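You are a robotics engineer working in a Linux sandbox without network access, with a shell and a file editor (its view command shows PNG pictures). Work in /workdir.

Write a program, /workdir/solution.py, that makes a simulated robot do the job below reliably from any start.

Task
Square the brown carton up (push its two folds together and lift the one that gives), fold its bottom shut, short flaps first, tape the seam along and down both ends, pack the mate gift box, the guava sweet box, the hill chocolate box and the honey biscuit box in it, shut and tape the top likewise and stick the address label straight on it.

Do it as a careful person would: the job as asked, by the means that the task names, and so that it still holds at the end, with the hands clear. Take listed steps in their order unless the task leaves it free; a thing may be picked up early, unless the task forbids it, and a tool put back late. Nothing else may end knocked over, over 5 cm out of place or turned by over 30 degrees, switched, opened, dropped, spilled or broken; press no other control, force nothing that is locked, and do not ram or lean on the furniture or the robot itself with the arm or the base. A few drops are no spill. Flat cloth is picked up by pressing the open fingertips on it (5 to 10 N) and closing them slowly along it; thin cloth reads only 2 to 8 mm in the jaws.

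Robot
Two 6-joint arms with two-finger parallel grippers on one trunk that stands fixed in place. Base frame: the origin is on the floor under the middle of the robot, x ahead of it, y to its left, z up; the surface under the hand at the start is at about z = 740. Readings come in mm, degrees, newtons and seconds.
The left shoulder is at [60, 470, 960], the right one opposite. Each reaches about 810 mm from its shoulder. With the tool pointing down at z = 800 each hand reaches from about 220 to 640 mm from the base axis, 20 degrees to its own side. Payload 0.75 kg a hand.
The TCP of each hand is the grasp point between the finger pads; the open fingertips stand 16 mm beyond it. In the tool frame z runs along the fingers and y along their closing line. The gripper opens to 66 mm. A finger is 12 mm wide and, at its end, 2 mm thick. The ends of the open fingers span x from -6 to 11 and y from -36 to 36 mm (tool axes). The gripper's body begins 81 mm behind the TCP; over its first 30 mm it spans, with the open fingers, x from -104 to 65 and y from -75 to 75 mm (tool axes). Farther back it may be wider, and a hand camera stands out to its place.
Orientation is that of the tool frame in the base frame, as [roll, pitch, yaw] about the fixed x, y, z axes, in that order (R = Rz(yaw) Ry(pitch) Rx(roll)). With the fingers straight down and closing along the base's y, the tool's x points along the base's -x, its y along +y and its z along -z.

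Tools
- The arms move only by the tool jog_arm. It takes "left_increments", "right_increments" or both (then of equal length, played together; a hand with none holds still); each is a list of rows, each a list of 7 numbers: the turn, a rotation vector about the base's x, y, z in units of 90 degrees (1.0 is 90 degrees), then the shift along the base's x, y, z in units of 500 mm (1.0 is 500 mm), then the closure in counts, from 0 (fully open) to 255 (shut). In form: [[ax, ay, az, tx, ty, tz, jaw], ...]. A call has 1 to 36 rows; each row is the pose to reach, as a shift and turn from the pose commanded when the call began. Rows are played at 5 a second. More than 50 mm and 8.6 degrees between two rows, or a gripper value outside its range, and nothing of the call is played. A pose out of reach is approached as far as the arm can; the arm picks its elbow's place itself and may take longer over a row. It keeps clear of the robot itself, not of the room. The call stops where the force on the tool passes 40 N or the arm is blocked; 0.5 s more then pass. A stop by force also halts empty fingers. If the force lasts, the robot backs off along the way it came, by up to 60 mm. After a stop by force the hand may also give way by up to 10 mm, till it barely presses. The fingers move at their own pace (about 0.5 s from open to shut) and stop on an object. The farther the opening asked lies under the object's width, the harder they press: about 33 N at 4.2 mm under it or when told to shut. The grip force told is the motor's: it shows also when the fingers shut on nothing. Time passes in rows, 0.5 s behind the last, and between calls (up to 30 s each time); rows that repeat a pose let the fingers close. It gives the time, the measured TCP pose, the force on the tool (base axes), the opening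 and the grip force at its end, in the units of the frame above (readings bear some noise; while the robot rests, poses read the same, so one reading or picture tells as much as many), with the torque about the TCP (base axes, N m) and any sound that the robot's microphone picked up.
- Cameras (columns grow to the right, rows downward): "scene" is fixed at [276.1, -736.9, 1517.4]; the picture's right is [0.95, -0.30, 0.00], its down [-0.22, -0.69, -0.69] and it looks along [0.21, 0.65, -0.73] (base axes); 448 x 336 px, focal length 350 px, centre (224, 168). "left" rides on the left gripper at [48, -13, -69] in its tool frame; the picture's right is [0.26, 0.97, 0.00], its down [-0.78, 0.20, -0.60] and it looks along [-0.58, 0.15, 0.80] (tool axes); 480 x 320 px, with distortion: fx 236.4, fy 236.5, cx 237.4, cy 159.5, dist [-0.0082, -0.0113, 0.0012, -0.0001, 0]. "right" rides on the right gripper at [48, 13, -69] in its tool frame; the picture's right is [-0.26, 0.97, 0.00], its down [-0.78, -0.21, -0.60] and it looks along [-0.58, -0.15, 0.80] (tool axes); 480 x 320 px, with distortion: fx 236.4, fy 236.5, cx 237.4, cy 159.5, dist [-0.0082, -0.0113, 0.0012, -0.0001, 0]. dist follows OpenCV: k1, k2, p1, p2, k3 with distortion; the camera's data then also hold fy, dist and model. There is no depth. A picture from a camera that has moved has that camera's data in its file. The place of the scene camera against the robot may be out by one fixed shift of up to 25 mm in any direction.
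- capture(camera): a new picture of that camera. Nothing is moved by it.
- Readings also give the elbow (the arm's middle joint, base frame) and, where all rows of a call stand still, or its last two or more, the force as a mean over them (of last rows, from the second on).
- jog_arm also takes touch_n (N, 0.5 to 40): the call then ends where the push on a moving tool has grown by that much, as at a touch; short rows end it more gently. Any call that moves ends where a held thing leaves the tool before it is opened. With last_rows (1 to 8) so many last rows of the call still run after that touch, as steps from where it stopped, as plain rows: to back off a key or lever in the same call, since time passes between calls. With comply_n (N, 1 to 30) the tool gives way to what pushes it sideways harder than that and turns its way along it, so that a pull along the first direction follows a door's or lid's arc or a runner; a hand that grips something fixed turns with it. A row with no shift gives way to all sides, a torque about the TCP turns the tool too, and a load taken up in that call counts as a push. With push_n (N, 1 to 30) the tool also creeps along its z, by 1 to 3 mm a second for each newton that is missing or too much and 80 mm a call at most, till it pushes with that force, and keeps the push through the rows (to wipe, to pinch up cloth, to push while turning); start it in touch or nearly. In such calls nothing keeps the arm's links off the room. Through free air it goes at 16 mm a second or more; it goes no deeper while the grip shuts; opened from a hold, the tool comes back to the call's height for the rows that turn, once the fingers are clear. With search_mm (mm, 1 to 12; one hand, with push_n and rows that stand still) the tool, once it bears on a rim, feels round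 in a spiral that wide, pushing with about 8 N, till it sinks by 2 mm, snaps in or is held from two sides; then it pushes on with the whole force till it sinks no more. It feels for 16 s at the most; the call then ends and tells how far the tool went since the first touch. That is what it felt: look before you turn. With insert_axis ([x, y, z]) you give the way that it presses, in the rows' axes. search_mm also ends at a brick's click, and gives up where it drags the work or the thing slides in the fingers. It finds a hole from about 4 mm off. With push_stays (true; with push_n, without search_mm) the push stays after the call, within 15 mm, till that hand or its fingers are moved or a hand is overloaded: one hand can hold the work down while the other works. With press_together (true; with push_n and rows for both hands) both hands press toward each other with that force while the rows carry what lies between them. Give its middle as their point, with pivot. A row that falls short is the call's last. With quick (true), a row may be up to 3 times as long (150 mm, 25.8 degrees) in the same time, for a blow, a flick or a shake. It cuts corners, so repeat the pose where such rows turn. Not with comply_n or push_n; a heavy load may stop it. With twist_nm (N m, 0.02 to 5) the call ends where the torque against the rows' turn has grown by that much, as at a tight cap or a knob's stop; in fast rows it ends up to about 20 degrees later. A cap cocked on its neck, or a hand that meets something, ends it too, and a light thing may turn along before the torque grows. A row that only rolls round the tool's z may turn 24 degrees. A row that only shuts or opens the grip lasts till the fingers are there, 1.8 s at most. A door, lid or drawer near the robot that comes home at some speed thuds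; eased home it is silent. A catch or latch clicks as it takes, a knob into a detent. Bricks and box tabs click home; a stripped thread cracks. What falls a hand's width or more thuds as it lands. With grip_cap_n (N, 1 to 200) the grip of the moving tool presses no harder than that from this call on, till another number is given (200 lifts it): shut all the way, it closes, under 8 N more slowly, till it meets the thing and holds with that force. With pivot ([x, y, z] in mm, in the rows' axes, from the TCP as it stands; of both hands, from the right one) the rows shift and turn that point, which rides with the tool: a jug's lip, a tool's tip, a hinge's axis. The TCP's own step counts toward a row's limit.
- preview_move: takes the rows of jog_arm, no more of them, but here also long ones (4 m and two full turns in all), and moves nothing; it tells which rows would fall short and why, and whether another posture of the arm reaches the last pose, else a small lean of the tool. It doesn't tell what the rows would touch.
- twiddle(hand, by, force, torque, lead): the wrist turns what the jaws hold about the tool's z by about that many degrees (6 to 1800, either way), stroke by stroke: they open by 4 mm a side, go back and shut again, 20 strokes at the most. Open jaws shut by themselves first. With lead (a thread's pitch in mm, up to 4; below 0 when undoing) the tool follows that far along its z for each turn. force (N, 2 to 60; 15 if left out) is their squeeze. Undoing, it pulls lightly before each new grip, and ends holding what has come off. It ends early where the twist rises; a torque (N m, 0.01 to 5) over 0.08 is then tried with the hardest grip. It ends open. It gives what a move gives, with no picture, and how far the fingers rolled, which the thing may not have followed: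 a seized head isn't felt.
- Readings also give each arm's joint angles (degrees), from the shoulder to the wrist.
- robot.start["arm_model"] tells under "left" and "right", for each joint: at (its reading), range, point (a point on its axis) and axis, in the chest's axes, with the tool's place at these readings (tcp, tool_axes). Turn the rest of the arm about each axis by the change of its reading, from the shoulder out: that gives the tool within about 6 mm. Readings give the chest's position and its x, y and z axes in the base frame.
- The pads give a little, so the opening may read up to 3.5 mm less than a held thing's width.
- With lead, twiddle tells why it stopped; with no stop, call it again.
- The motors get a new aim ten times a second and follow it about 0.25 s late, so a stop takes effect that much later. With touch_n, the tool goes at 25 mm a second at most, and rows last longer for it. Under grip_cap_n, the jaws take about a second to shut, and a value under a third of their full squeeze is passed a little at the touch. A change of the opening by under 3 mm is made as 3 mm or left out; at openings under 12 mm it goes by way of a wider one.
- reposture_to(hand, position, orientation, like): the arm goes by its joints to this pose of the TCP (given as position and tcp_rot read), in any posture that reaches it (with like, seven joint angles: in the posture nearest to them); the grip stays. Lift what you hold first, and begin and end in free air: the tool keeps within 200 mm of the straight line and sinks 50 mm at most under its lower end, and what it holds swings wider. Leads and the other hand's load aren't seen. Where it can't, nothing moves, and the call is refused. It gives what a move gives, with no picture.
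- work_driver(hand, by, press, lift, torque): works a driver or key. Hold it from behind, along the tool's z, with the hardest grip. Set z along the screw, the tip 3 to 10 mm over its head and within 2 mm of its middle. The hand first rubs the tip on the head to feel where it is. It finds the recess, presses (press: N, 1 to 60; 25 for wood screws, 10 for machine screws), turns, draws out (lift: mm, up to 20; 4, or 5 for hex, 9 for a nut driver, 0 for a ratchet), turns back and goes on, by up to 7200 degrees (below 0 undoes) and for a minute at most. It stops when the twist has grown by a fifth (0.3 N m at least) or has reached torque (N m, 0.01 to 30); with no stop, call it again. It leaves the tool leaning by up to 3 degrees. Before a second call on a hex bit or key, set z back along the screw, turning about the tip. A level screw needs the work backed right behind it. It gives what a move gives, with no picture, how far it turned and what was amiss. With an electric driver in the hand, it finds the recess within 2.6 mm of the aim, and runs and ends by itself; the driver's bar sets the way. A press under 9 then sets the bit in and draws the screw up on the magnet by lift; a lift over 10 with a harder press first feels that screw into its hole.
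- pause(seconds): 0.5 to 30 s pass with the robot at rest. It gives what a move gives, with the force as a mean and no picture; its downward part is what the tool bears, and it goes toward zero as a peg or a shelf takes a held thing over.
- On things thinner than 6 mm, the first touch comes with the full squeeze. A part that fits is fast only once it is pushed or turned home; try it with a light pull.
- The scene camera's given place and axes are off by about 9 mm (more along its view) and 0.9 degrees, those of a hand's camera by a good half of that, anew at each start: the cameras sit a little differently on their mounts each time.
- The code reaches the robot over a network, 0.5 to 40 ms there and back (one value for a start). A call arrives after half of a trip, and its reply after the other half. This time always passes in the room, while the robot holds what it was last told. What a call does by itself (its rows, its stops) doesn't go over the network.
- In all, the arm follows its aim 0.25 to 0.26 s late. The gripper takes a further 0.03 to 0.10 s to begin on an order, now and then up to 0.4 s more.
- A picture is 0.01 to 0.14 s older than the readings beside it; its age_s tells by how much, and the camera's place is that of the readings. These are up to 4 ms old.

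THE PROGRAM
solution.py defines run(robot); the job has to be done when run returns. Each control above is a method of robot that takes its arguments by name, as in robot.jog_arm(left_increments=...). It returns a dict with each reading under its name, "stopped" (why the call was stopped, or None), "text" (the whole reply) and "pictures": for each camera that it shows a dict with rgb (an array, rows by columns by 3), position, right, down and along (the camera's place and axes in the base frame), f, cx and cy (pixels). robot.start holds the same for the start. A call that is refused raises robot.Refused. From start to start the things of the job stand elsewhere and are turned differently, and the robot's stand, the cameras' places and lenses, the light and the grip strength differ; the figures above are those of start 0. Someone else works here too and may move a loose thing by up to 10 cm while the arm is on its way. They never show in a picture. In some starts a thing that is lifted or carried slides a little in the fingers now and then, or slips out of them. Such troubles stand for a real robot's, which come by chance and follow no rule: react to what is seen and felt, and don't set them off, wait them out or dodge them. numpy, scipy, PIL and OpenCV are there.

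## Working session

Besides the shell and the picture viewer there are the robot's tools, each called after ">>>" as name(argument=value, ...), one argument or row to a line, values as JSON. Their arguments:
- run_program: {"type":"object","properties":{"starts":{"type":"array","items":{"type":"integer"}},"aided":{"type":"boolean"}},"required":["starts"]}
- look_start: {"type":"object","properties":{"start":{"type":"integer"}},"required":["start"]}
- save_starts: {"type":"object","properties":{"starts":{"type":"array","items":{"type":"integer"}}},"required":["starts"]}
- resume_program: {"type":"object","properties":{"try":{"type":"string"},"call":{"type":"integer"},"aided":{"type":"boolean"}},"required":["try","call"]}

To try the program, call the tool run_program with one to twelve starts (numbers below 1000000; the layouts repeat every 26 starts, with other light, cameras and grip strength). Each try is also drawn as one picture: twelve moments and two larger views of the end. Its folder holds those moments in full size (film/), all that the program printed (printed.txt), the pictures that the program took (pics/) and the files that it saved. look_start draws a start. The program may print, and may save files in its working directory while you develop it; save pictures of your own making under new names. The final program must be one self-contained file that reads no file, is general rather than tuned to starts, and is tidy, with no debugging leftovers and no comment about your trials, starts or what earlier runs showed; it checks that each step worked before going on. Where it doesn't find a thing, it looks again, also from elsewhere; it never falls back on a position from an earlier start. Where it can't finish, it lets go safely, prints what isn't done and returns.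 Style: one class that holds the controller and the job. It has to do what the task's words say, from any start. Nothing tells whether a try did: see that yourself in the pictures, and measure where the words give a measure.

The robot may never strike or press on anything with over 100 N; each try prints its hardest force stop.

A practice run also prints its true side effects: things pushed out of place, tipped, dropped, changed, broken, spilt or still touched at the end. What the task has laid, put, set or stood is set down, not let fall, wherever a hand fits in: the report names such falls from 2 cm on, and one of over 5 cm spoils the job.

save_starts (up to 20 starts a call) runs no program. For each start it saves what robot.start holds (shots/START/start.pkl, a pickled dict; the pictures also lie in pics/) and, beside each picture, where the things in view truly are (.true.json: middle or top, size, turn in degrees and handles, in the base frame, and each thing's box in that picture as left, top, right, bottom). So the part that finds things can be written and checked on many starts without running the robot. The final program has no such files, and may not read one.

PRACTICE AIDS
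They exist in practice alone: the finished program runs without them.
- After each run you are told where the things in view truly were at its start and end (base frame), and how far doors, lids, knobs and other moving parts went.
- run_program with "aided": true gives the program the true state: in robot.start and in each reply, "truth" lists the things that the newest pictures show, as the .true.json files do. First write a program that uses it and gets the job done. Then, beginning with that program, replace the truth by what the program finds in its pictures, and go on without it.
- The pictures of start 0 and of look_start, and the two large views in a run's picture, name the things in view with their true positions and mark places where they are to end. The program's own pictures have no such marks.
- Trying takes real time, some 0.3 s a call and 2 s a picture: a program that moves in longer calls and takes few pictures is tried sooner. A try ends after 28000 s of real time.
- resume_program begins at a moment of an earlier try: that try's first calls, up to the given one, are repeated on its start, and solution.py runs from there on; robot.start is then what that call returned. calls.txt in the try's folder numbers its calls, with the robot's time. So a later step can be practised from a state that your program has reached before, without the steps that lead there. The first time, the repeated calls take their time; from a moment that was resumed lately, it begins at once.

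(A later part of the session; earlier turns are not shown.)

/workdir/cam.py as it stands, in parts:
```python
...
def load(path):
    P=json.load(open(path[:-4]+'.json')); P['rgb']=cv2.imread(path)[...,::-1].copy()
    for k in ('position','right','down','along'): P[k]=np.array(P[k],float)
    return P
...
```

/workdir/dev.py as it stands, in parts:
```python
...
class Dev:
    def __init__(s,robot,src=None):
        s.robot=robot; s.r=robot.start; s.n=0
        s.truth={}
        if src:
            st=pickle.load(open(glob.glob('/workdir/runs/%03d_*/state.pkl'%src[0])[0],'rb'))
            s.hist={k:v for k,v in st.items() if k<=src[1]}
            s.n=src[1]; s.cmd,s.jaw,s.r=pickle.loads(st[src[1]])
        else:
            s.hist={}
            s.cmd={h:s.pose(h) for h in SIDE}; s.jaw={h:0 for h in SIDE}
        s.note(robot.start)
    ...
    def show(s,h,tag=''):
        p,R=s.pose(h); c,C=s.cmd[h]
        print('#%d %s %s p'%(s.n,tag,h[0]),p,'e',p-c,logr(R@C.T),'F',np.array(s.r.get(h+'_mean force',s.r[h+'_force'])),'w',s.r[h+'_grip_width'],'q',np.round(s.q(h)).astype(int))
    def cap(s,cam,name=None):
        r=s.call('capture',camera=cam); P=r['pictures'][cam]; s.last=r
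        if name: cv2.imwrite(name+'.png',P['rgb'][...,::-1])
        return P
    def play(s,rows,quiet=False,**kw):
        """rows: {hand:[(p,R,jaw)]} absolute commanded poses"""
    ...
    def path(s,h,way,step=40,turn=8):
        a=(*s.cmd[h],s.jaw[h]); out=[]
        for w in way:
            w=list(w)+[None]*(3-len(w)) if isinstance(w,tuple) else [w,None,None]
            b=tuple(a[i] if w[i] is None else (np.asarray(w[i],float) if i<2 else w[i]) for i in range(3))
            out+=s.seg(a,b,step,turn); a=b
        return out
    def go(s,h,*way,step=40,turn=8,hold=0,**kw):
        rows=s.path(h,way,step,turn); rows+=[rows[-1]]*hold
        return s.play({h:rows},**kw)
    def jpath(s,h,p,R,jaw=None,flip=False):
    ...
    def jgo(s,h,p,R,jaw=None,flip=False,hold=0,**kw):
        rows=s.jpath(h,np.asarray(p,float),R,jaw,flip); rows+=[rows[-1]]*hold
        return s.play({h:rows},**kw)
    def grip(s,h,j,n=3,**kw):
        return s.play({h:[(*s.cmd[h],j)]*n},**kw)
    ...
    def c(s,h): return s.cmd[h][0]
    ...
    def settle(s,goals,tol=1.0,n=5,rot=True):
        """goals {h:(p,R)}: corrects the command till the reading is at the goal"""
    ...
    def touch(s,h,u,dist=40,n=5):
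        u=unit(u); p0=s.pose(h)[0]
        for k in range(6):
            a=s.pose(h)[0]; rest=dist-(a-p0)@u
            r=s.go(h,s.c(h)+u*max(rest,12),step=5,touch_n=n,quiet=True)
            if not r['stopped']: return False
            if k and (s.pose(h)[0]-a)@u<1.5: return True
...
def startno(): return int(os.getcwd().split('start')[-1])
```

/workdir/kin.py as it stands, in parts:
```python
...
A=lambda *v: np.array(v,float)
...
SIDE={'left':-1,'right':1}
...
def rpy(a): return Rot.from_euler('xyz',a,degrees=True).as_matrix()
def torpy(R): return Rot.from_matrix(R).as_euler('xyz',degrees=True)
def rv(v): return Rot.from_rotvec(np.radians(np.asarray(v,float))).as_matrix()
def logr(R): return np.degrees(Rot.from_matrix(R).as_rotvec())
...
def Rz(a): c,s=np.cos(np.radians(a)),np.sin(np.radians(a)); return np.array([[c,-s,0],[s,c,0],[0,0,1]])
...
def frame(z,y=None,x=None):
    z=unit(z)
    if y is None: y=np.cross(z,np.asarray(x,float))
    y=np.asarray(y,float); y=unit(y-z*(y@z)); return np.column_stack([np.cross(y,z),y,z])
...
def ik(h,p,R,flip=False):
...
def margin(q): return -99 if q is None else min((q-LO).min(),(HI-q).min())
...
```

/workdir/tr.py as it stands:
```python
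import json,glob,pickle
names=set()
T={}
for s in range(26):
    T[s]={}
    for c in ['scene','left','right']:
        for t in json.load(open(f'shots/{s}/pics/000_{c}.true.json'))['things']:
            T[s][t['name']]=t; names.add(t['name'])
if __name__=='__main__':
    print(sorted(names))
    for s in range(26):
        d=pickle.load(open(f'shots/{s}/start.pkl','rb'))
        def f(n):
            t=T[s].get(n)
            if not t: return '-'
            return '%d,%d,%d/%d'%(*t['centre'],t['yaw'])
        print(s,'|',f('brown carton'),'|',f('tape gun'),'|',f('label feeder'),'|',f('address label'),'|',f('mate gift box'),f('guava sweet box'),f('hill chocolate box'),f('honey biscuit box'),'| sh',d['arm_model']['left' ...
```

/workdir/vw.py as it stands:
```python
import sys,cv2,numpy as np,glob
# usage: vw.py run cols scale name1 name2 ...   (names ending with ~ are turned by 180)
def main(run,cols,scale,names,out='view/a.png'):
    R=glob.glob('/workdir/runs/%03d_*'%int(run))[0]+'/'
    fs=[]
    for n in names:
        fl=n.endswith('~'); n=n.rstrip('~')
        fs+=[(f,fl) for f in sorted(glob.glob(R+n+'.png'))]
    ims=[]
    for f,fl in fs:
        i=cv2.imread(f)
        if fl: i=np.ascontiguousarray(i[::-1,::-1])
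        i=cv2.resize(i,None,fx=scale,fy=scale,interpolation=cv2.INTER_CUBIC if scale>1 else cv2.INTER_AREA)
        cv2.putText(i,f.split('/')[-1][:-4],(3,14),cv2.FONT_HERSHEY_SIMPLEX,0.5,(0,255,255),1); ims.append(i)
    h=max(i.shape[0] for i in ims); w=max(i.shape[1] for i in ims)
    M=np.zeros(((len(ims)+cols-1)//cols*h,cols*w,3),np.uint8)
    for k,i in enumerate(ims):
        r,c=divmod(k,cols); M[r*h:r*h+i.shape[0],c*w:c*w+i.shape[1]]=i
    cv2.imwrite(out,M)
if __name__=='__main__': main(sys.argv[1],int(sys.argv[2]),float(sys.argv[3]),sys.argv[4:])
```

>>> run_program(
  starts=[13,39,65,91],
  aided=true,
)

```text
start 13: the program ran to its end; ended at 20 s after 19 calls; force stops 0; side effects: parcel is still touched; parcel back is still touched; picture: runs/014_start13/film.png
truly, at the start (base frame, mm): brown carton middle [417.0, -67.0, 742.0], turned -90.0 degrees; mate gift box middle [360.0, 134.0, 760.0], turned 50.0 degrees; brown carton inside top [372.0, -67.0, 828.0], turned -90.0 degrees; guava sweet box middle [309.0, 264.0, 757.0], turned -138.0 degrees; hill chocolate box middle [490.0, 172.0, 753.0], turned -16.0 degrees; honey biscuit box middle [434.0, 314.0, 760.0], turned -30.0 degrees; address label middle [613.0, 115.0, 815.0], turned -76.0 degrees; brown carton left bottom flap middle [327.0, -31.0, 749.0], turned to 0.0 degrees (shut 90.0, open 0.0); brown carton front bottom flap middle [323.0, -66.0, 742.0], turned to 0.0 degrees (shut 90.0, open 0.0); brown carton left wall middle [417.0, -32.0, 749.0], turned to 2.0 degrees (shut 90.0, open 0.0); brown carton left top flap middle [507.0, -32.0, 749.0], turned to 0.0 degrees (shut 90.0, open 0.0); brown carton back bottom flap middle [322.0, -236.0, 752.0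], turned to 0.0 degrees (shut 90.0, open 0.0); brown carton front top flap middle [510.0, -68.0, 742.0], turned to 0.0 degrees (shut 90.0, open 0.0); brown carton back wall middle [416.0, -237.0, 752.0], turned to 178.0 degrees (shut 90.0, open 0.0); brown carton back top flap middle [509.0, -237.0, 752.0], turned to 0.0 degrees (shut 90.0, open 0.0); label feeder middle [638.0, 121.0, 777.0], turned -76.0 degrees
truly, at the end (base frame, mm): brown carton middle [424.0, -50.0, 742.0], turned -91.0 degrees; mate gift box middle [360.0, 134.0, 760.0], turned 50.0 degrees; brown carton inside top [380.0, -49.0, 828.0], turned -91.0 degrees; guava sweet box middle [309.0, 264.0, 757.0], turned -138.0 degrees; hill chocolate box middle [490.0, 172.0, 753.0], turned -16.0 degrees; honey biscuit box middle [434.0, 314.0, 760.0], turned -30.0 degrees; address label middle [613.0, 115.0, 815.0], turned -76.0 degrees; brown carton left wall middle [425.0, -14.0, 759.0], turned to 9.1 degrees (shut 90.0, open 0.0); brown carton right wall middle [421.0, -255.0, 755.0], turned to 9.1 degrees (shut 90.0, open 0.0); brown carton left bottom flap middle [335.0, -12.0, 759.0], turned to 0.0 degrees (shut 90.0, open 0.0); brown carton back wall middle [422.0, -218.0, 773.0], turned to 170.9 degrees (shut 90.0, open 0.0); brown carton left top flap middle [515.0, -15.0, 759.0], turned to 0.0 degrees (shut 90.0, open 0.0); brown carton right top flap middle [511.0, -256.0, 755.0], turned to -0.0 degrees (shut 90.0, open 0.0); brown carton right bottom flap middle [331.0, -253.0, 755.0], turned to -0.0 degrees (shut 90.0, open 0.0); brown carton front bottom flap middle [331.0, -49.0, 742.0], turned to 0.0 degrees (shut 90.0, open 0.0); brown carton back top flap middle [516.0, -219.0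, 773.0], turned to 0.0 degrees (shut 90.0, open 0.0)
truly, parts that move: brown carton left bottom flap turns from 90 (shut) to 0 (open) degrees: 0 at the start, 0 to 0 on the way, 0 at the end; brown carton front bottom flap turns from 90 (shut) to 0 (open) degrees: 0 at the start, 0 to 0 on the way, 0 at the end; brown carton left wall turns from 90 (shut) to 0 (open) degrees: 2 at the start, 2 to 9.1 on the way, 9.1 at the end; brown carton left top flap turns from 90 (shut) to 0 (open) degrees: 0 at the start, 0 to 0 on the way, 0 at the end; brown carton back bottom flap turns from 90 (shut) to 0 (open) degrees: 0 at the start, 0 to 0 on the way, 0 at the end; brown carton front top flap turns from 90 (shut) to 0 (open) degrees: 0 at the start, 0 to 0 on the way, 0 at the end; brown carton back wall turns from 90 (shut) to 0 (open) degrees: 178 at the start, 170.9 to 178 on the way, 170.9 at the end; brown carton back top flap turns from 90 (shut) to 0 (open) degrees: 0 at the start, 0 to 0 on the way, 0 at the end
tip [416.9  63.7 744.6] [-0.1 -2.2 -1. ]
tip [ 418.1 -366.2  742.5] [0.4 0.3 2. ]
set [417.2  64.1 747. ] [ 417.9 -365.2  751.4]
touch L [423.9  71.2 747.4] [-1.8  8.3  5.9] R [ 422.6 -341.5  751.2] [-3.6 -9.8 -0.7] e [  0.2 -16.8  -4.8] lw 2.0 z 742.0
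lift L [424.6  71.9 747.6] [-1.7  7.6  1.4] R [ 422.7 -340.   771.3] [ 0.2 -7.8 -4.4] e [  0.5 -15.3  -9.7] lw 3.2 z 747.0
push L [425.2  72.3 747.4] [-1.9  7.9  2.8] R [ 423.3 -338.1  771.8] [ -0.3 -10.9  -3.7] e [  1.3 -19.3  -9.2] lw 9.1 z 742.0

start 39: the program ran to its end; ended at 22 s after 22 calls; force stops 0; side effects: parcel is still touched; parcel back is still touched; picture: runs/014_start39/film.png
truly, at the start (base frame, mm): brown carton middle [417.0, -67.0, 742.0], turned -90.0 degrees; mate gift box middle [360.0, 134.0, 760.0], turned 50.0 degrees; brown carton inside top [372.0, -67.0, 828.0], turned -90.0 degrees; hill chocolate box middle [490.0, 172.0, 753.0], turned -16.0 degrees; honey biscuit box middle [434.0, 314.0, 760.0], turned -30.0 degrees; address label middle [613.0, 115.0, 815.0], turned -76.0 degrees; brown carton left bottom flap middle [327.0, -31.0, 749.0], turned to 0.0 degrees (shut 90.0, open 0.0); brown carton front bottom flap middle [323.0, -66.0, 742.0], turned to 0.0 degrees (shut 90.0, open 0.0); brown carton left wall middle [417.0, -32.0, 749.0], turned to 2.0 degrees (shut 90.0, open 0.0); brown carton back bottom flap middle [322.0, -236.0, 752.0], turned to 0.0 degrees (shut 90.0, open 0.0); brown carton back wall middle [416.0, -237.0, 752.0], turned to 178.0 degrees (shut 90.0, open 0.0); brown carton left top flap middle [507.0, -32.0, 749.0], turned to 0.0 degrees (shut 90.0, open 0.0); brown carton front top flap middle [510.0, -67.0, 742.0], turned to 0.0 degrees (shut 90.0, open 0.0); brown carton right bottom flap middle [325.0, -271.0, 745.0], turned to -0.0 degrees (shut 90.0, open 0.0); brown carton right wall middle [415.0, -272.0, 745.0], turned to 2.0 degrees (shut 90.0, open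 0.0); brown carton back top flap middle [509.0, -237.0, 752.0], turned to 0.0 degrees (shut 90.0, open 0.0)
truly, at the end (base frame, mm): brown carton middle [424.0, -49.0, 742.0], turned -90.0 degrees; mate gift box middle [360.0, 134.0, 760.0], turned 50.0 degrees; guava sweet box middle [309.0, 264.0, 757.0], turned -138.0 degrees; hill chocolate box middle [490.0, 172.0, 753.0], turned -16.0 degrees; honey biscuit box middle [434.0, 314.0, 760.0], turned -30.0 degrees; address label middle [613.0, 115.0, 815.0], turned -76.0 degrees; brown carton left wall middle [424.0, -12.0, 760.0], turned to 9.4 degrees (shut 90.0, open 0.0); brown carton right wall middle [424.0, -253.0, 756.0], turned to 9.4 degrees (shut 90.0, open 0.0); brown carton back wall middle [424.0, -217.0, 773.0], turned to 170.6 degrees (shut 90.0, open 0.0); brown carton left bottom flap middle [334.0, -12.0, 760.0], turned to 0.0 degrees (shut 90.0, open 0.0); brown carton left top flap middle [513.0, -12.0, 760.0], turned to 0.0 degrees (shut 90.0, open 0.0); brown carton right top flap middle [513.0, -253.0, 756.0], turned to -0.0 degrees (shut 90.0, open 0.0); brown carton right bottom flap middle [334.0, -253.0, 756.0], turned to -0.0 degrees (shut 90.0, open 0.0); brown carton front bottom flap middle [330.0, -49.0, 742.0], turned to 0.0 degrees (shut 90.0, open 0.0); brown carton back top flap middle [517.0, -217.0, 773.0], turned to 0.0 degrees (shut 90.0, open 0.0); brown carton front top flap middle [517.0, -49.0, 742.0], turned to 0.0 degrees (shut 90.0, open 0.0)
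truly, parts that move: brown carton left bottom flap turns from 90 (shut) to 0 (open) degrees: 0 at the start, 0 to 0 on the way, 0 at the end; brown carton front bottom flap turns from 90 (shut) to 0 (open) degrees: 0 at the start, 0 to 0 on the way, 0 at the end; brown carton left wall turns from 90 (shut) to 0 (open) degrees: 2 at the start, 2 to 9.4 on the way, 9.4 at the end; brown carton back bottom flap turns from 90 (shut) to 0 (open) degrees: 0 at the start, 0 to 0 on the way, 0 at the end; brown carton back wall turns from 90 (shut) to 0 (open) degrees: 178 at the start, 170.6 to 178 on the way, 170.6 at the end; brown carton left top flap turns from 90 (shut) to 0 (open) degrees: 0 at the start, 0 to 0 on the way, 0 at the end; brown carton front top flap turns from 90 (shut) to 0 (open) degrees: 0 at the start, 0 to 0 on the way, 0 at the end; brown carton right bottom flap turns from 90 (shut) to 0 (open) degrees: -0 at the start, -0 to -0 on the way, -0 at the end
tip [421.6  66.4 744.8] [ 0.6 -1.6 -0.6]
tip [ 418.1 -367.4  742.6] [ 0.  -1.1  2.1]
set [421.6  67.1 745.3] [ 417.7 -366.2  751.3]
touch L [426.7  72.4 744.9] [-3.6  7.1  3.3] R [ 421.8 -340.4  751.4] [-3.3 -9.  -0.2] e [ -0.4 -14.2  -5.6] lw 2.0 z 742.0
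lift L [426.7  72.7 744.8] [-4.1  7.7  2.3] R [ 421.4 -339.3  771.8] [-0.1 -7.1 -4.7] e [ -0.5 -13.  -10.3] lw 2.0 z 748.0
push L [426.9  73.1 745. ] [-4.5  8.4  4. ] R [ 423.1 -338.7  772.4] [ -0.5 -10.4  -3.5] e [  1.4 -18.4  -9.7] lw 2.0 z 748.0
push L [427.4  73.7 745. ] [-4.5  9.2  4.5] R [ 425.4 -337.   773.3] [ -1.9 -12.3  -2.6] e [  3.6 -22.5  -8.9] lw 9.4 z 742.0

start 65: the program ran to its end; ended at 22 s after 22 calls; force stops 0; side effects: parcel is still touched; parcel right is still touched; parcel back is still touched; picture: runs/014_start65/film.png
truly, at the start (base frame, mm): brown carton middle [417.0, -67.0, 742.0], turned -90.0 degrees; mate gift box middle [360.0, 134.0, 760.0], turned 50.0 degrees; brown carton inside top [372.0, -67.0, 828.0], turned -90.0 degrees; guava sweet box middle [309.0, 264.0, 757.0], turned -138.0 degrees; hill chocolate box middle [490.0, 172.0, 753.0], turned -16.0 degrees; honey biscuit box middle [434.0, 314.0, 760.0], turned -30.0 degrees; address label middle [613.0, 115.0, 815.0], turned -76.0 degrees; brown carton left bottom flap middle [327.0, -31.0, 749.0], turned to 0.0 degrees (shut 90.0, open 0.0); brown carton front bottom flap middle [323.0, -66.0, 742.0], turned to 0.0 degrees (shut 90.0, open 0.0); brown carton left wall middle [417.0, -32.0, 749.0], turned to 2.0 degrees (shut 90.0, open 0.0); brown carton back bottom flap middle [322.0, -236.0, 752.0], turned to 0.0 degrees (shut 90.0, open 0.0); brown carton back wall middle [416.0, -237.0, 752.0], turned to 178.0 degrees (shut 90.0, open 0.0); brown carton left top flap middle [507.0, -32.0, 749.0], turned to 0.0 degrees (shut 90.0, open 0.0); brown carton front top flap middle [510.0, -68.0, 742.0], turned to 0.0 degrees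 (shut 90.0, open 0.0); brown carton back top flap middle [509.0, -237.0, 752.0], turned to 0.0 degrees (shut 90.0, open 0.0); label feeder middle [638.0, 121.0, 777.0], turned -76.0 degrees
truly, at the end (base frame, mm): brown carton middle [422.0, -43.0, 744.0], turned -91.0 degrees; mate gift box middle [360.0, 134.0, 760.0], turned 50.0 degrees; brown carton inside top [377.0, -41.0, 831.0], turned -91.0 degrees; guava sweet box middle [309.0, 264.0, 757.0], turned -138.0 degrees; hill chocolate box middle [490.0, 172.0, 753.0], turned -16.0 degrees; honey biscuit box middle [434.0, 314.0, 760.0], turned -30.0 degrees; address label middle [613.0, 115.0, 815.0], turned -76.0 degrees; brown carton left wall middle [422.0, -7.0, 757.0], turned to 6.8 degrees (shut 90.0, open 0.0); brown carton right wall middle [420.0, -248.0, 758.0], turned to 6.8 degrees (shut 90.0, open 0.0); brown carton back wall middle [420.0, -212.0, 771.0], turned to 173.2 degrees (shut 90.0, open 0.0); brown carton left top flap middle [512.0, -8.0, 757.0], turned to 0.0 degrees (shut 90.0, open 0.0); brown carton left bottom flap middle [332.0, -6.0, 757.0], turned to 0.0 degrees (shut 90.0, open 0.0); brown carton right top flap middle [510.0, -249.0, 758.0], turned to -0.0 degrees (shut 90.0, open 0.0); brown carton front top flap middle [516.0, -44.0, 744.0], turned to 0.0 degrees (shut 90.0, open 0.0); brown carton back top flap middle [514.0, -213.0, 771.0], turned to 0.0 degrees (shut 90.0, open 0.0); brown carton front bottom flap middle [328.0, -42.0, 744.0], turned to 0.0 degrees (shut 90.0, open 0.0)
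truly, parts that move: brown carton left bottom flap turns from 90 (shut) to 0 (open) degrees: 0 at the start, 0 to 0 on the way, 0 at the end; brown carton front bottom flap turns from 90 (shut) to 0 (open) degrees: 0 at the start, 0 to 0 on the way, 0 at the end; brown carton left wall turns from 90 (shut) to 0 (open) degrees: 2 at the start, 2 to 6.8 on the way, 6.8 at the end; brown carton back bottom flap turns from 90 (shut) to 0 (open) degrees: 0 at the start, 0 to 0 on the way, 0 at the end; brown carton back wall turns from 90 (shut) to 0 (open) degrees: 178 at the start, 173.2 to 178 on the way, 173.2 at the end; brown carton left top flap turns from 90 (shut) to 0 (open) degrees: 0 at the start, 0 to 0 on the way, 0 at the end; brown carton front top flap turns from 90 (shut) to 0 (open) degrees: 0 at the start, 0 to 0 on the way, 0 at the end; brown carton back top flap turns from 90 (shut) to 0 (open) degrees: 0 at the start, 0 to 0 on the way, 0 at the end
tip [421.1  66.5 744.8] [-0.8 -0.2 -0.2]
tip [ 418.4 -366.5  742.5] [ 0.5 -0.4  0.6]
set [421.2  66.9 746.8] [ 417.5 -365.3  748.5]
touch L [428.8  74.8 746.6] [-1.1  6.4  0. ] R [ 422.2 -338.2  749.1] [-1.9 -7.1 -1.4] e [ -0.9 -12.6  -5.8] lw 2.0 z 742.0
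lift L [429.   75.  746.5] [-1.5  6.4 -0.2] R [ 422.8 -337.1  770.8] [ 0.7 -6.2 -5.1] e [ -0.  -11.5  -9.1] lw 2.0 z 748.0
push L [431.2  77.1 746.5] [-1.3  7.4  0.1] R [ 422.8 -334.7  771.4] [-0.8 -8.7 -3.7] e [  0.1 -15.   -8.5] lw 2.0 z 748.0
push L [433.4  79.4 746.3] [-0.8  8.2  0.5] R [ 424.4 -331.9  771.9] [ -1.1 -10.   -3. ] e [  1.6 -18.1  -8.1] lw 6.8 z 744.0

start 91: the program ran to its end; ended at 29 s after 35 calls; force stops 0; side effects: parcel left is still touched; picture: runs/014_start91/film.png
truly, at the start (base frame, mm): brown carton middle [417.0, -67.0, 742.0], turned -90.0 degrees; mate gift box middle [360.0, 134.0, 760.0], turned 50.0 degrees; brown carton inside top [372.0, -67.0, 828.0], turned -90.0 degrees; guava sweet box middle [309.0, 264.0, 757.0], turned -138.0 degrees; hill chocolate box middle [490.0, 172.0, 753.0], turned -16.0 degrees; honey biscuit box middle [434.0, 314.0, 760.0], turned -30.0 degrees; address label middle [613.0, 115.0, 815.0], turned -76.0 degrees; brown carton left bottom flap middle [327.0, -31.0, 749.0], turned to 0.0 degrees (shut 90.0, open 0.0); brown carton front bottom flap middle [323.0, -66.0, 742.0], turned to 0.0 degrees (shut 90.0, open 0.0); brown carton left wall middle [417.0, -32.0, 749.0], turned to 2.0 degrees (shut 90.0, open 0.0); brown carton back bottom flap middle [322.0, -236.0, 752.0], turned to 0.0 degrees (shut 90.0, open 0.0); brown carton right bottom flap middle [325.0, -271.0, 745.0], turned to -0.0 degrees (shut 90.0, open 0.0); brown carton back wall middle [416.0, -237.0, 752.0], turned to 178.0 degrees (shut 90.0, open 0.0); brown carton left top flap middle [507.0, -32.0, 749.0], turned to 0.0 degrees (shut 90.0, open 0.0); brown carton right wall middle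 [415.0, -272.0, 745.0], turned to 2.0 degrees (shut 90.0, open 0.0); brown carton front top flap middle [510.0, -67.0, 742.0], turned to 0.0 degrees (shut 90.0, open 0.0)
truly, at the end (base frame, mm): brown carton middle [422.0, -54.0, 742.0], turned -91.0 degrees; mate gift box middle [360.0, 134.0, 760.0], turned 50.0 degrees; brown carton inside top [377.0, -54.0, 829.0], turned -91.0 degrees; guava sweet box middle [309.0, 264.0, 757.0], turned -138.0 degrees; hill chocolate box middle [490.0, 172.0, 753.0], turned -16.0 degrees; honey biscuit box middle [434.0, 314.0, 760.0], turned -30.0 degrees; address label middle [613.0, 115.0, 815.0], turned -76.0 degrees; brown carton right wall middle [418.0, -260.0, 744.0], turned to 2.0 degrees (shut 90.0, open 0.0); brown carton left wall middle [423.0, -19.0, 749.0], turned to 2.0 degrees (shut 90.0, open 0.0); brown carton back wall middle [419.0, -224.0, 751.0], turned to 178.0 degrees (shut 90.0, open 0.0); brown carton right bottom flap middle [328.0, -257.0, 744.0], turned to -0.0 degrees (shut 90.0, open 0.0); brown carton left bottom flap middle [333.0, -17.0, 749.0], turned to 0.0 degrees (shut 90.0, open 0.0); brown carton back bottom flap middle [325.0, -222.0, 751.0], turned to 0.0 degrees (shut 90.0, open 0.0); brown carton right top flap middle [508.0, -261.0, 744.0], turned to -0.0 degrees (shut 90.0, open 0.0); brown carton left top flap middle [513.0, -21.0, 749.0], turned to 0.0 degrees (shut 90.0, open 0.0); brown carton back top flap middle [512.0, -226.0, 751.0], turned to 0.0 degrees (shut 90.0, open 0.0)
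truly, parts that move: brown carton left bottom flap turns from 90 (shut) to 0 (open) degrees: 0 at the start, 0 to 0 on the way, 0 at the end; brown carton front bottom flap turns from 90 (shut) to 0 (open) degrees: 0 at the start, 0 to 0 on the way, 0 at the end; brown carton left wall turns from 90 (shut) to 0 (open) degrees: 2 at the start, 2 to 2 on the way, 2 at the end; brown carton back bottom flap turns from 90 (shut) to 0 (open) degrees: 0 at the start, 0 to 0 on the way, 0 at the end; brown carton right bottom flap turns from 90 (shut) to 0 (open) degrees: -0 at the start, -0 to -0 on the way, -0 at the end; brown carton back wall turns from 90 (shut) to 0 (open) degrees: 178 at the start, 178 to 178 on the way, 178 at the end; brown carton left top flap turns from 90 (shut) to 0 (open) degrees: 0 at the start, 0 to 0 on the way, 0 at the end; brown carton right wall turns from 90 (shut) to 0 (open) degrees: 2 at the start, 2 to 2 on the way, 2 at the end
tip [418.8  67.5 744.9] [ 0.5 -0.3  1. ]
tip [ 411.6 -369.7  742.7] [ 3.2 -1.1  2. ]
set [418.4  67.1 748.6] [ 412.4 -368.9  754.6]
touch L [425.4  73.2 748.3] [-2.6  6.4  1.2] R [ 413.4 -339.2  753.7] [-4.1 -6.   2.4] e [ -7.1 -11.4  -2. ] lw 2.0 z 742.0
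lift L [421.9  69.7 748.6] [-2.2  3.1  0.4] R [ 409.1 -328.2  774. ] [-0.1 -0.1 -4.9] e [-11.2  -0.5  -6.6] lw 2.0 z 742.0
push L [422.   69.5 748.8] [-2.5  3.2  1. ] R [ 408.3 -324.   774.2] [ 0.3 -0.9 -3.8] e [-11.9  -2.3  -6.4] lw 2.0 z 742.0
push L [422.   69.3 748.9] [-2.4  3.   1. ] R [ 408.  -317.   774.9] [-0.6 -1.1 -2.5] e [-12.2  -1.3  -5.7] lw 2.0 z 742.0
push L [422.1  68.9 748.7] [-1.9  3.   0.8] R [ 408.8 -311.9  775.9] [-1.1 -1.  -2.6] e [-11.5  -2.2  -4.7] lw 2.0 z 742.0
push L [422.1  68.8 748.8] [-2.1  2.8  0. ] R [ 409.1 -306.   776.7] [-1.7 -1.3 -1.7] e [-11.3  -2.3  -3.9] lw 2.0 z 742.0
push L [422.2  68.6 748.9] [-2.   2.2  0.4] R [ 409.1 -300.2  776.9] [-1.7 -1.1 -1.3] e [-11.3  -2.5  -3.7] lw 2.0 z 742.0
push L [422.2  68.5 749. ] [-1.2  2.1  0.4] R [ 408.8 -294.1  777.8] [-2.  -0.8 -0.6] e [-11.6  -2.4  -2.8] lw 2.0 z 742.0
push L [422.2  68.4 749.1] [-1.7  2.2  0.7] R [ 409.2 -288.5  778.9] [-3.  -1.5  0.2] e [-11.3  -2.8  -1.7] lw 2.0 z 742.0
push L [422.3  68.2 749. ] [-1.5  2.2  0.6] R [ 410.2 -282.5  780.1] [-3.9 -1.7  1.1] e [-10.5  -2.8  -0.5] lw 2.0 z 742.0
```

```bash
cd /workdir; ls view; for r in 003 004 005 006 007; do echo $r; ls runs/${r}_start0/*.png runs/${r}_start0/pics/*.png | xargs -n1 basename | tr '\n' ' '; echo; done
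```

```text
a.png
b.png
c.png
003
film.png 000_left.png 000_right.png 000_scene.png 002_right.png 006_right.png 
004
film.png 000_left.png 000_right.png 000_scene.png 002_right.png 004_right.png 007_right.png 009_right.png 011_right.png 014_right.png 016_right.png 019_right.png v0.png v1.png v2.png v3.png v4.png v5.png v6.png v7.png 
005
film.png 000_left.png 000_right.png 000_scene.png 002_right.png 005_right.png 007_right.png 009_right.png 012_right.png 014_right.png 016_right.png 019_right.png 022_left.png 024_left.png 027_left.png v0.png v1.png v2.png v3.png v4.png v5.png v6.png v7.png w0.png w1.png w2.png 
006
film.png g0.png g1.png g2.png g3.png g4.png 000_left.png 000_right.png 000_scene.png 004_right.png 006_right.png 008_right.png 011_right.png 012_left.png 021_scene.png 023_scene.png 024_right.png 026_scene.png 028_scene.png 030_scene.png 032_scene.png 034_scene.png 036_scene.png 039_scene.png r1.png s0.png s1.png s2.png s3.png s4.png s5.png s6.png s7.png s8.png 
007
film.png 025_right.png 028_scene.png 030_scene.png 032_scene.png 034_scene.png 036_scene.png 038_scene.png 040_scene.png s0.png s1.png s2.png s3.png s4.png s5.png s6.png 
```

```bash
cd /workdir; python3 vw.py 5 3 1.0 'v?' w0; python3 vw.py 6 3 1.0 'g?' ; cp view/a.png view/b.png; python3 vw.py 5 3 1.0 'v?'
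```

```text
(no output)
```

View /workdir/view/a.png

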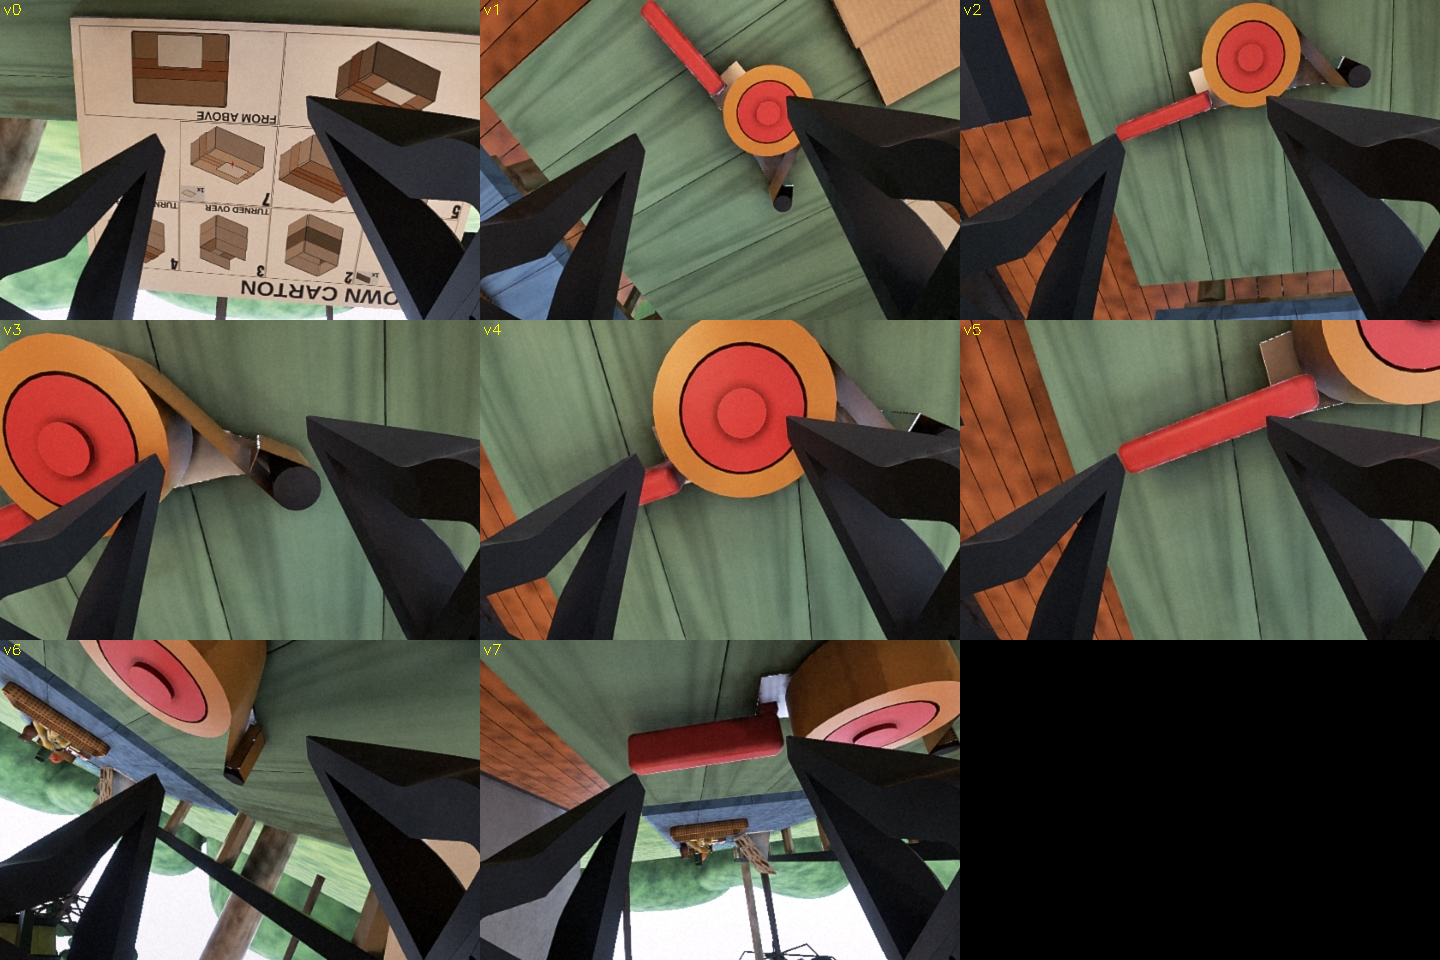

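```bash
cd /workdir; python3 - <<'E'
s=open('dev.py').read()
s=s.replace("glob.glob('/workdir/runs/%03d_*/state.pkl'%src[0])[0]","glob.glob('/workdir/runs/%03d_start%d/state.pkl'%(src[0],startno()))[0]")
s+='''def gunR(e,t=-X):
    e=np.radians(e); gx=-(np.cos(e)*t+np.sin(e)*Z); gy=-np.sin(e)*t+np.cos(e)*Z
    return np.column_stack([gx,gy,np.cross(gx,gy)])
FL=np.diag([-1.,1,-1])
def gunpose(P,e,t=-X,gx=-52):
    G=gunR(e,t); return np.asarray(P,float)-G@A(141.5-gx,-33.5,0),G@FL
'''
open('dev.py','w').write(s)
E
python3 - <<'E'
import sys; sys.path.insert(0,'/workdir')
from dev import *
for z in (762,853,940):
  for y in (-250,-100):
    for x,es in ((560,(90,110,140)),(420,(60,100,150)),(290,(20,45,90))):
        print(z,y,x,[ (e,None if (q:=ik('right',*gunpose((x,y,z),e))) is None else np.round(q).astype(int).tolist()) for e in es])
E
grep -h -i "gun" runs/005_start0/printed.txt | head -3
```

```text
762 -250 560 [(90, [2, 51, 68, 91, 88, 61]), (110, [2, 73, 29, 90, 88, 98]), (140, None)]
762 -250 420 [(60, [4, 21, 133, 94, 88, -5]), (100, [3, 36, 102, 92, 88, 52]), (150, [2, 70, 56, 91, 88, 114])]
762 -250 290 [(20, [19, 61, 169, 102, 104, -118]), (45, [10, 21, 168, 100, 91, -53]), (90, [4, 17, 140, 94, 88, 24])]
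762 -100 560 [(90, [18, 57, 56, 97, 74, 66]), (110, None), (140, None)]
762 -100 420 [(60, [30, 26, 123, 117, 75, -3]), (100, [22, 40, 93, 105, 74, 55]), (150, [17, 77, 42, 98, 75, 121])]
762 -100 290 [(20, [71, 39, 151, 160, 100, -74]), (45, [56, 21, 151, 145, 83, -40]), (90, [33, 22, 129, 119, 75, 25])]
853 -250 560 [(90, [2, 43, 65, 91, 88, 72]), (110, [2, 66, 25, 90, 88, 109]), (140, None)]
853 -250 420 [(60, [4, 5, 131, 93, 87, 14]), (100, [3, 25, 100, 92, 88, 65]), (150, [2, 57, 63, 91, 88, 120])]
853 -250 290 [(20, [19, 8, 179, 109, 92, -77]), (45, [10, -21, 167, 98, 84, -11]), (90, [4, -1, 137, 93, 87, 44])]
853 -100 560 [(90, [18, 49, 53, 94, 73, 77]), (110, None), (140, None)]
853 -100 420 [(60, [30, 12, 121, 112, 68, 13]), (100, [22, 30, 91, 101, 71, 67]), (150, [17, 63, 50, 97, 74, 126])]
853 -100 290 [(20, [71, 11, 157, 160, 78, -66]), (45, [56, -4, 150, 141, 63, -24]), (90, [33, 7, 126, 114, 67, 42])]
940 -250 560 [(90, [2, 39, 56, 90, 88, 86]), (110, None), (140, None)]
940 -250 420 [(60, [4, -6, 124, 92, 86, 32]), (100, [3, 17, 93, 91, 87, 80]), (150, [2, 48, 62, 91, 88, 129])]
940 -250 290 [(20, [19, -49, 172, 100, 74, -14]), (45, [10, -42, 156, 94, 81, 20]), (90, [4, -12, 128, 92, 86, 64])]
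940 -100 560 [(90, [18, 47, 41, 89, 72, 93]), (110, None), (140, None)]
940 -100 420 [(60, [30, 2, 115, 105, 63, 30]), (100, [22, 23, 84, 97, 69, 82]), (150, [17, 55, 50, 95, 73, 135])]
940 -100 290 [(20, [71, -14, 153, 155, 52, -54]), (45, [56, -20, 143, 128, 46, -4]), (90, [33, -3, 119, 106, 61, 60])]
```

```bash
cd /workdir; cat > solution.py <<'E'
import sys; sys.path.insert(0,'/workdir')
from dev import *
def run(robot):
    d=Dev(robot)
    RL=frame(A(0.1,-0.4,-1),x=Y)
    d.play({'right':d.jpath('right',A(420,-560,900),frame(-Z,x=-X),0),'left':d.jpath('left',A(420,-110,800),RL,255)},quiet=True)
    d.cap('right','a0'); g=d.truth['red tape gun']; print(g)
    G=Rz(g['yaw']); c=A(*g['centre']); p=c+G@A(-52,-17,0); R=G@FL
    d.go('right',(p+Z*70,R,60)); d.settle({'right':(p+Z*50,R)},n=2); d.cap('right','a1')
    d.go('right',d.c('right')-Z*50,step=15); d.settle({'right':(p,R)},n=2); d.show('right'); d.cap('right','a2')
    d.grip('right',255,n=5); print(d.r['right_finger_force']); d.cap('right','a3'); print(d.truth['red tape gun'])
    d.go('right',d.c('right')+Z*100,step=10,hold=2); d.cap('right','a4'); print(d.truth['red tape gun']); d.cap('scene','a5')
    d.go('right',d.c('right')+Z*100,step=20)
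    p,R=gunpose((500,-280,810),90); d.jgo('right',p,R,hold=2); d.cap('right','a6'); print(d.truth['red tape gun']); d.cap('scene','a7'); d.cap('left','a8')
    d.go('left',d.c('left')-Z*25); d.touch('left',-Z); d.go('left',d.c('left')-Z*10); d.cap('left','a9')
E
```

```text
(no output)
```

>>> run_program(
  starts=[0],
  aided=true,
)

```text
start 0: the program crashed; ended at 0 s after 0 calls; force stops 0; side effects: none; picture: runs/015_start0/film.png
truly, at the start (base frame, mm): brown carton middle [420.0, -165.0, 742.0], turned -90.0 degrees; mate gift box middle [330.0, 25.0, 760.0], turned 0.0 degrees; brown carton inside top [375.0, -165.0, 828.0], turned -90.0 degrees; guava sweet box middle [326.0, 167.0, 757.0], turned 131.0 degrees; hill chocolate box middle [481.0, 93.0, 753.0], turned -162.0 degrees; honey biscuit box middle [497.0, 194.0, 760.0], turned -89.0 degrees; address label middle [590.0, 80.0, 815.0], turned -90.0 degrees; brown carton left bottom flap middle [330.0, -130.0, 749.0], turned to 0.0 degrees (shut 90.0, open 0.0); brown carton front bottom flap middle [326.0, -165.0, 742.0], turned to 0.0 degrees (shut 90.0, open 0.0); brown carton left wall middle [420.0, -130.0, 749.0], turned to 2.0 degrees (shut 90.0, open 0.0); label feeder middle [616.0, 80.0, 777.0], turned -90.0 degrees; brown carton back bottom flap middle [326.0, -335.0, 752.0], turned to 0.0 degrees (shut 90.0, open 0.0); brown carton left top flap middle [510.0, -130.0, 749.0], turned to 0.0 degrees (shut 90.0, open 0.0); brown carton front top flap middle [514.0, -165.0, 742.0], turned to 0.0 degrees (shut 90.0, open 0.0); brown carton back wall middle [420.0, -335.0, 752.0], turned to 178.0 degrees (shut 90.0, open 0.0); brown carton right bottom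 flap middle [330.0, -370.0, 745.0], turned to -0.0 degrees (shut 90.0, open 0.0)
truly, at the end (base frame, mm): brown carton middle [420.0, -165.0, 742.0], turned -90.0 degrees; mate gift box middle [330.0, 25.0, 760.0], turned 0.0 degrees; brown carton inside top [375.0, -165.0, 828.0], turned -90.0 degrees; guava sweet box middle [326.0, 167.0, 757.0], turned 131.0 degrees; hill chocolate box middle [481.0, 93.0, 753.0], turned -162.0 degrees; honey biscuit box middle [497.0, 194.0, 760.0], turned -89.0 degrees; address label middle [590.0, 80.0, 815.0], turned -90.0 degrees; brown carton left bottom flap middle [330.0, -130.0, 749.0], turned to 0.0 degrees (shut 90.0, open 0.0); brown carton front bottom flap middle [326.0, -165.0, 742.0], turned to 0.0 degrees (shut 90.0, open 0.0); brown carton left wall middle [420.0, -130.0, 749.0], turned to 2.0 degrees (shut 90.0, open 0.0); label feeder middle [616.0, 80.0, 777.0], turned -90.0 degrees; brown carton back bottom flap middle [326.0, -335.0, 752.0], turned to 0.0 degrees (shut 90.0, open 0.0); brown carton left top flap middle [510.0, -130.0, 749.0], turned to 0.0 degrees (shut 90.0, open 0.0); brown carton front top flap middle [514.0, -165.0, 742.0], turned to 0.0 degrees (shut 90.0, open 0.0); brown carton back wall middle [420.0, -335.0, 752.0], turned to 178.0 degrees (shut 90.0, open 0.0); brown carton right bottom flap middle [330.0, -370.0, 745.0], turned to -0.0 degrees (shut 90.0, open 0.0)
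truly, parts that move: brown carton left bottom flap turns from 90 (shut) to 0 (open) degrees: 0 at the start, 0 to 0 on the way, 0 at the end; brown carton front bottom flap turns from 90 (shut) to 0 (open) degrees: 0 at the start, 0 to 0 on the way, 0 at the end; brown carton left wall turns from 90 (shut) to 0 (open) degrees: 2 at the start, 2 to 2 on the way, 2 at the end; brown carton back bottom flap turns from 90 (shut) to 0 (open) degrees: 0 at the start, 0 to 0 on the way, 0 at the end; brown carton left top flap turns from 90 (shut) to 0 (open) degrees: 0 at the start, 0 to 0 on the way, 0 at the end; brown carton front top flap turns from 90 (shut) to 0 (open) degrees: 0 at the start, 0 to 0 on the way, 0 at the end; brown carton back wall turns from 90 (shut) to 0 (open) degrees: 178 at the start, 178 to 178 on the way, 178 at the end; brown carton right bottom flap turns from 90 (shut) to 0 (open) degrees: -0 at the start, -0 to -0 on the way, -0 at the end
  UNREACHABLE left [ 420. -110.  800.] None
Traceback (most recent call last):
  File "solution.py", line 6, in run
    d.play({'right':d.jpath('right',A(420,-560,900),frame(-Z,x=-X),0),'left':d.jpath('left',A(420,-110,800),RL,255)},quiet=True)
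                                                                             ~~~~~~~^^^^^^^^^^^^^^^^^^^^^^^^^^^^^^^
  File "/workdir/dev.py", line 87, in jpath
    P=[s.cmd[h]]+[fk(h,q0+(q1-q0)*k/n) for k in range(1,n+1)]
                           ~~^~~
TypeError: unsupported operand type(s) for -: 'NoneType' and 'float'
```

```bash
cd /workdir; python3 vw.py 15 4 0.8 'a?'
```

```text
Traceback (most recent call last):
  File "/workdir/vw.py", line 20, in <module>
    if __name__=='__main__': main(sys.argv[1],int(sys.argv[2]),float(sys.argv[3]),sys.argv[4:])
                             ~~~~^^^^^^^^^^^^^^^^^^^^^^^^^^^^^^^^^^^^^^^^^^^^^^^^^^^^^^^^^^^^^^
  File "/workdir/vw.py", line 15, in main
    h=max(i.shape[0] for i in ims); w=max(i.shape[1] for i in ims)
ValueError: max() iterable argument is empty
```

View /workdir/view/a.png

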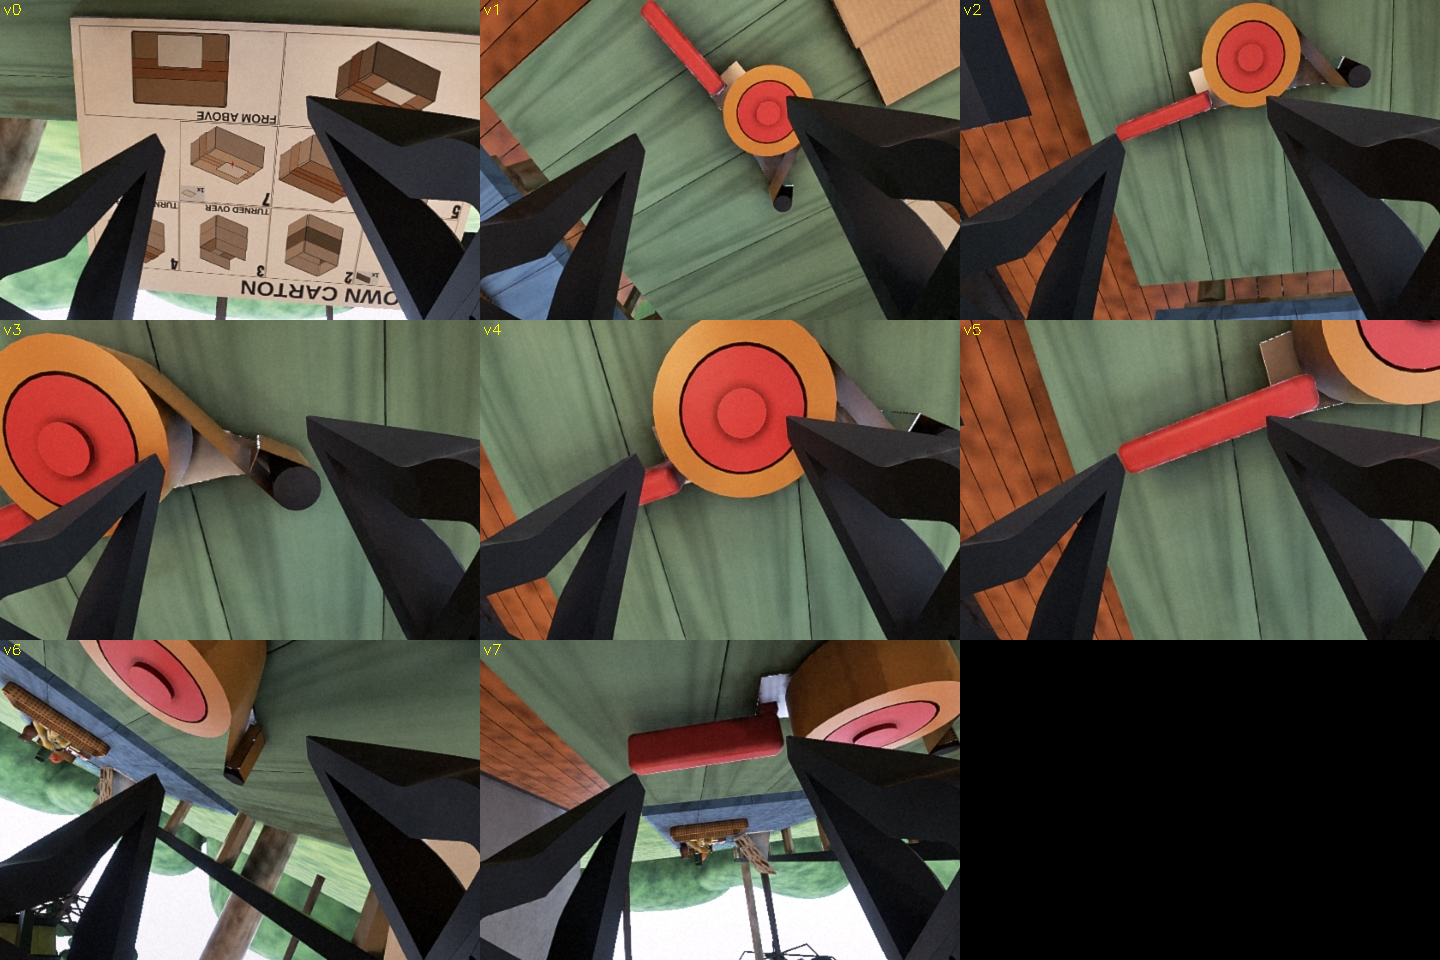

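```bash
cd /workdir; cat > dry.py <<'E'
# kinematic dry run of solution.py: python3 dry.py START [RUN CALL]
import sys,os,pickle,glob,runpy,numpy as np
sys.path.insert(0,'/workdir')
from kin import *
from tr import T
n=int(sys.argv[1])
class Mock:
    class Refused(Exception): pass
    def __init__(s):
        s.start=pickle.load(open(f'/workdir/shots/{n%26}/start.pkl','rb'))
        s.truth=list(T[n%26].values())+[dict(name='red tape gun',centre=[480,-560,769],yaw=10,tilt=0)]
        s.start['truth']=s.truth
        s.r={k:v for k,v in s.start.items() if k!='pictures'}
        s.cmd={h:(np.array(s.r[h+'_position']),rpy(s.r[h+'_tcp_rot'])) for h in SIDE}
        if len(sys.argv)>2:
            st=pickle.load(open(glob.glob('/workdir/runs/%03d_start%d/state.pkl'%(int(sys.argv[2]),n))[0],'rb'))
            s.cmd,_,r=pickle.loads(st[int(sys.argv[3])]); s.r.update(r); s.cmd=dict(s.cmd)
        s.t=0;s.k=0;s.pics=0
    def out(s): s.k+=1; return dict(s.r,stopped=None,text='',truth=s.truth,time_s=s.t)
    def jog_arm(s,**kw):
        for h in SIDE:
            rows=kw.get(h+'_increments')
            if not rows: continue
            c,C=s.cmd[h]; prev=(c,C); bad=None; pv=np.array(kw.get('pivot',(0,0,0)),float)
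            for w in rows:
                D=rv(np.array(w[:3])*90); p,R=c+np.array(w[3:6])*500+pv-D@pv,D@C
                if not kw.get('quick') and (np.linalg.norm(p-prev[0])>50 or np.linalg.norm(logr(R@prev[1].T))>8.6): print('DRY: row too long',s.k+1,h)
                prev=(p,R); q=max((ik(h,p,R,f) for f in (0,1)),key=margin) if margin(ik(h,p,R))<0 else ik(h,p,R)
                if margin(q)<0: bad=(p,q)
                else: s.r[h+'_joint angles']=np.insert(q,2,0)
            if bad: print('DRY: out of reach in call',s.k+1,h,np.round(bad[0]),None if bad[1] is None else np.round(bad[1]))
            s.cmd[h]=prev; s.r[h+'_position']=prev[0]; s.r[h+'_tcp_rot']=torpy(prev[1]); L=len(rows)
        s.t+=L*0.2+0.5
        return s.out()
    def capture(s,camera): s.pics+=1; return dict(s.out(),pictures={camera:s.start['pictures'][camera]})
    def pause(s,seconds): s.t+=seconds; return s.out()
m=Mock(); os.makedirs(f'/tmp/dry_start{n}',exist_ok=True); os.chdir(f'/tmp/dry_start{n}')
import io,contextlib
buf=io.StringIO()
try:
    with contextlib.redirect_stdout(buf): runpy.run_path('/workdir/solution.py')['run'](m)
finally:
    print('\n'.join(l for l in buf.getvalue().split('\n') if 'DRY' in l or 'UNREACH' in l)); print('calls',m.k,'time',round(m.t),'pics',m.pics)
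E
sed -i 's/RL=frame(A(0.1,-0.4,-1),x=Y)/RL=frame(A(0.3,-0.7,-1),x=Y)/; s/A(420,-110,800)/A(400,-90,800)/' solution.py; python3 dry.py 0
```

```text
calls 21 time 20 pics 10/workdir/dev.py:23: UserWarning: Gimbal lock detected. Setting third angle to zero since it is not possible to uniquely determine all angles.
  r=getattr(s.robot,name)(**kw); s.n+=1; s.note(r)
```

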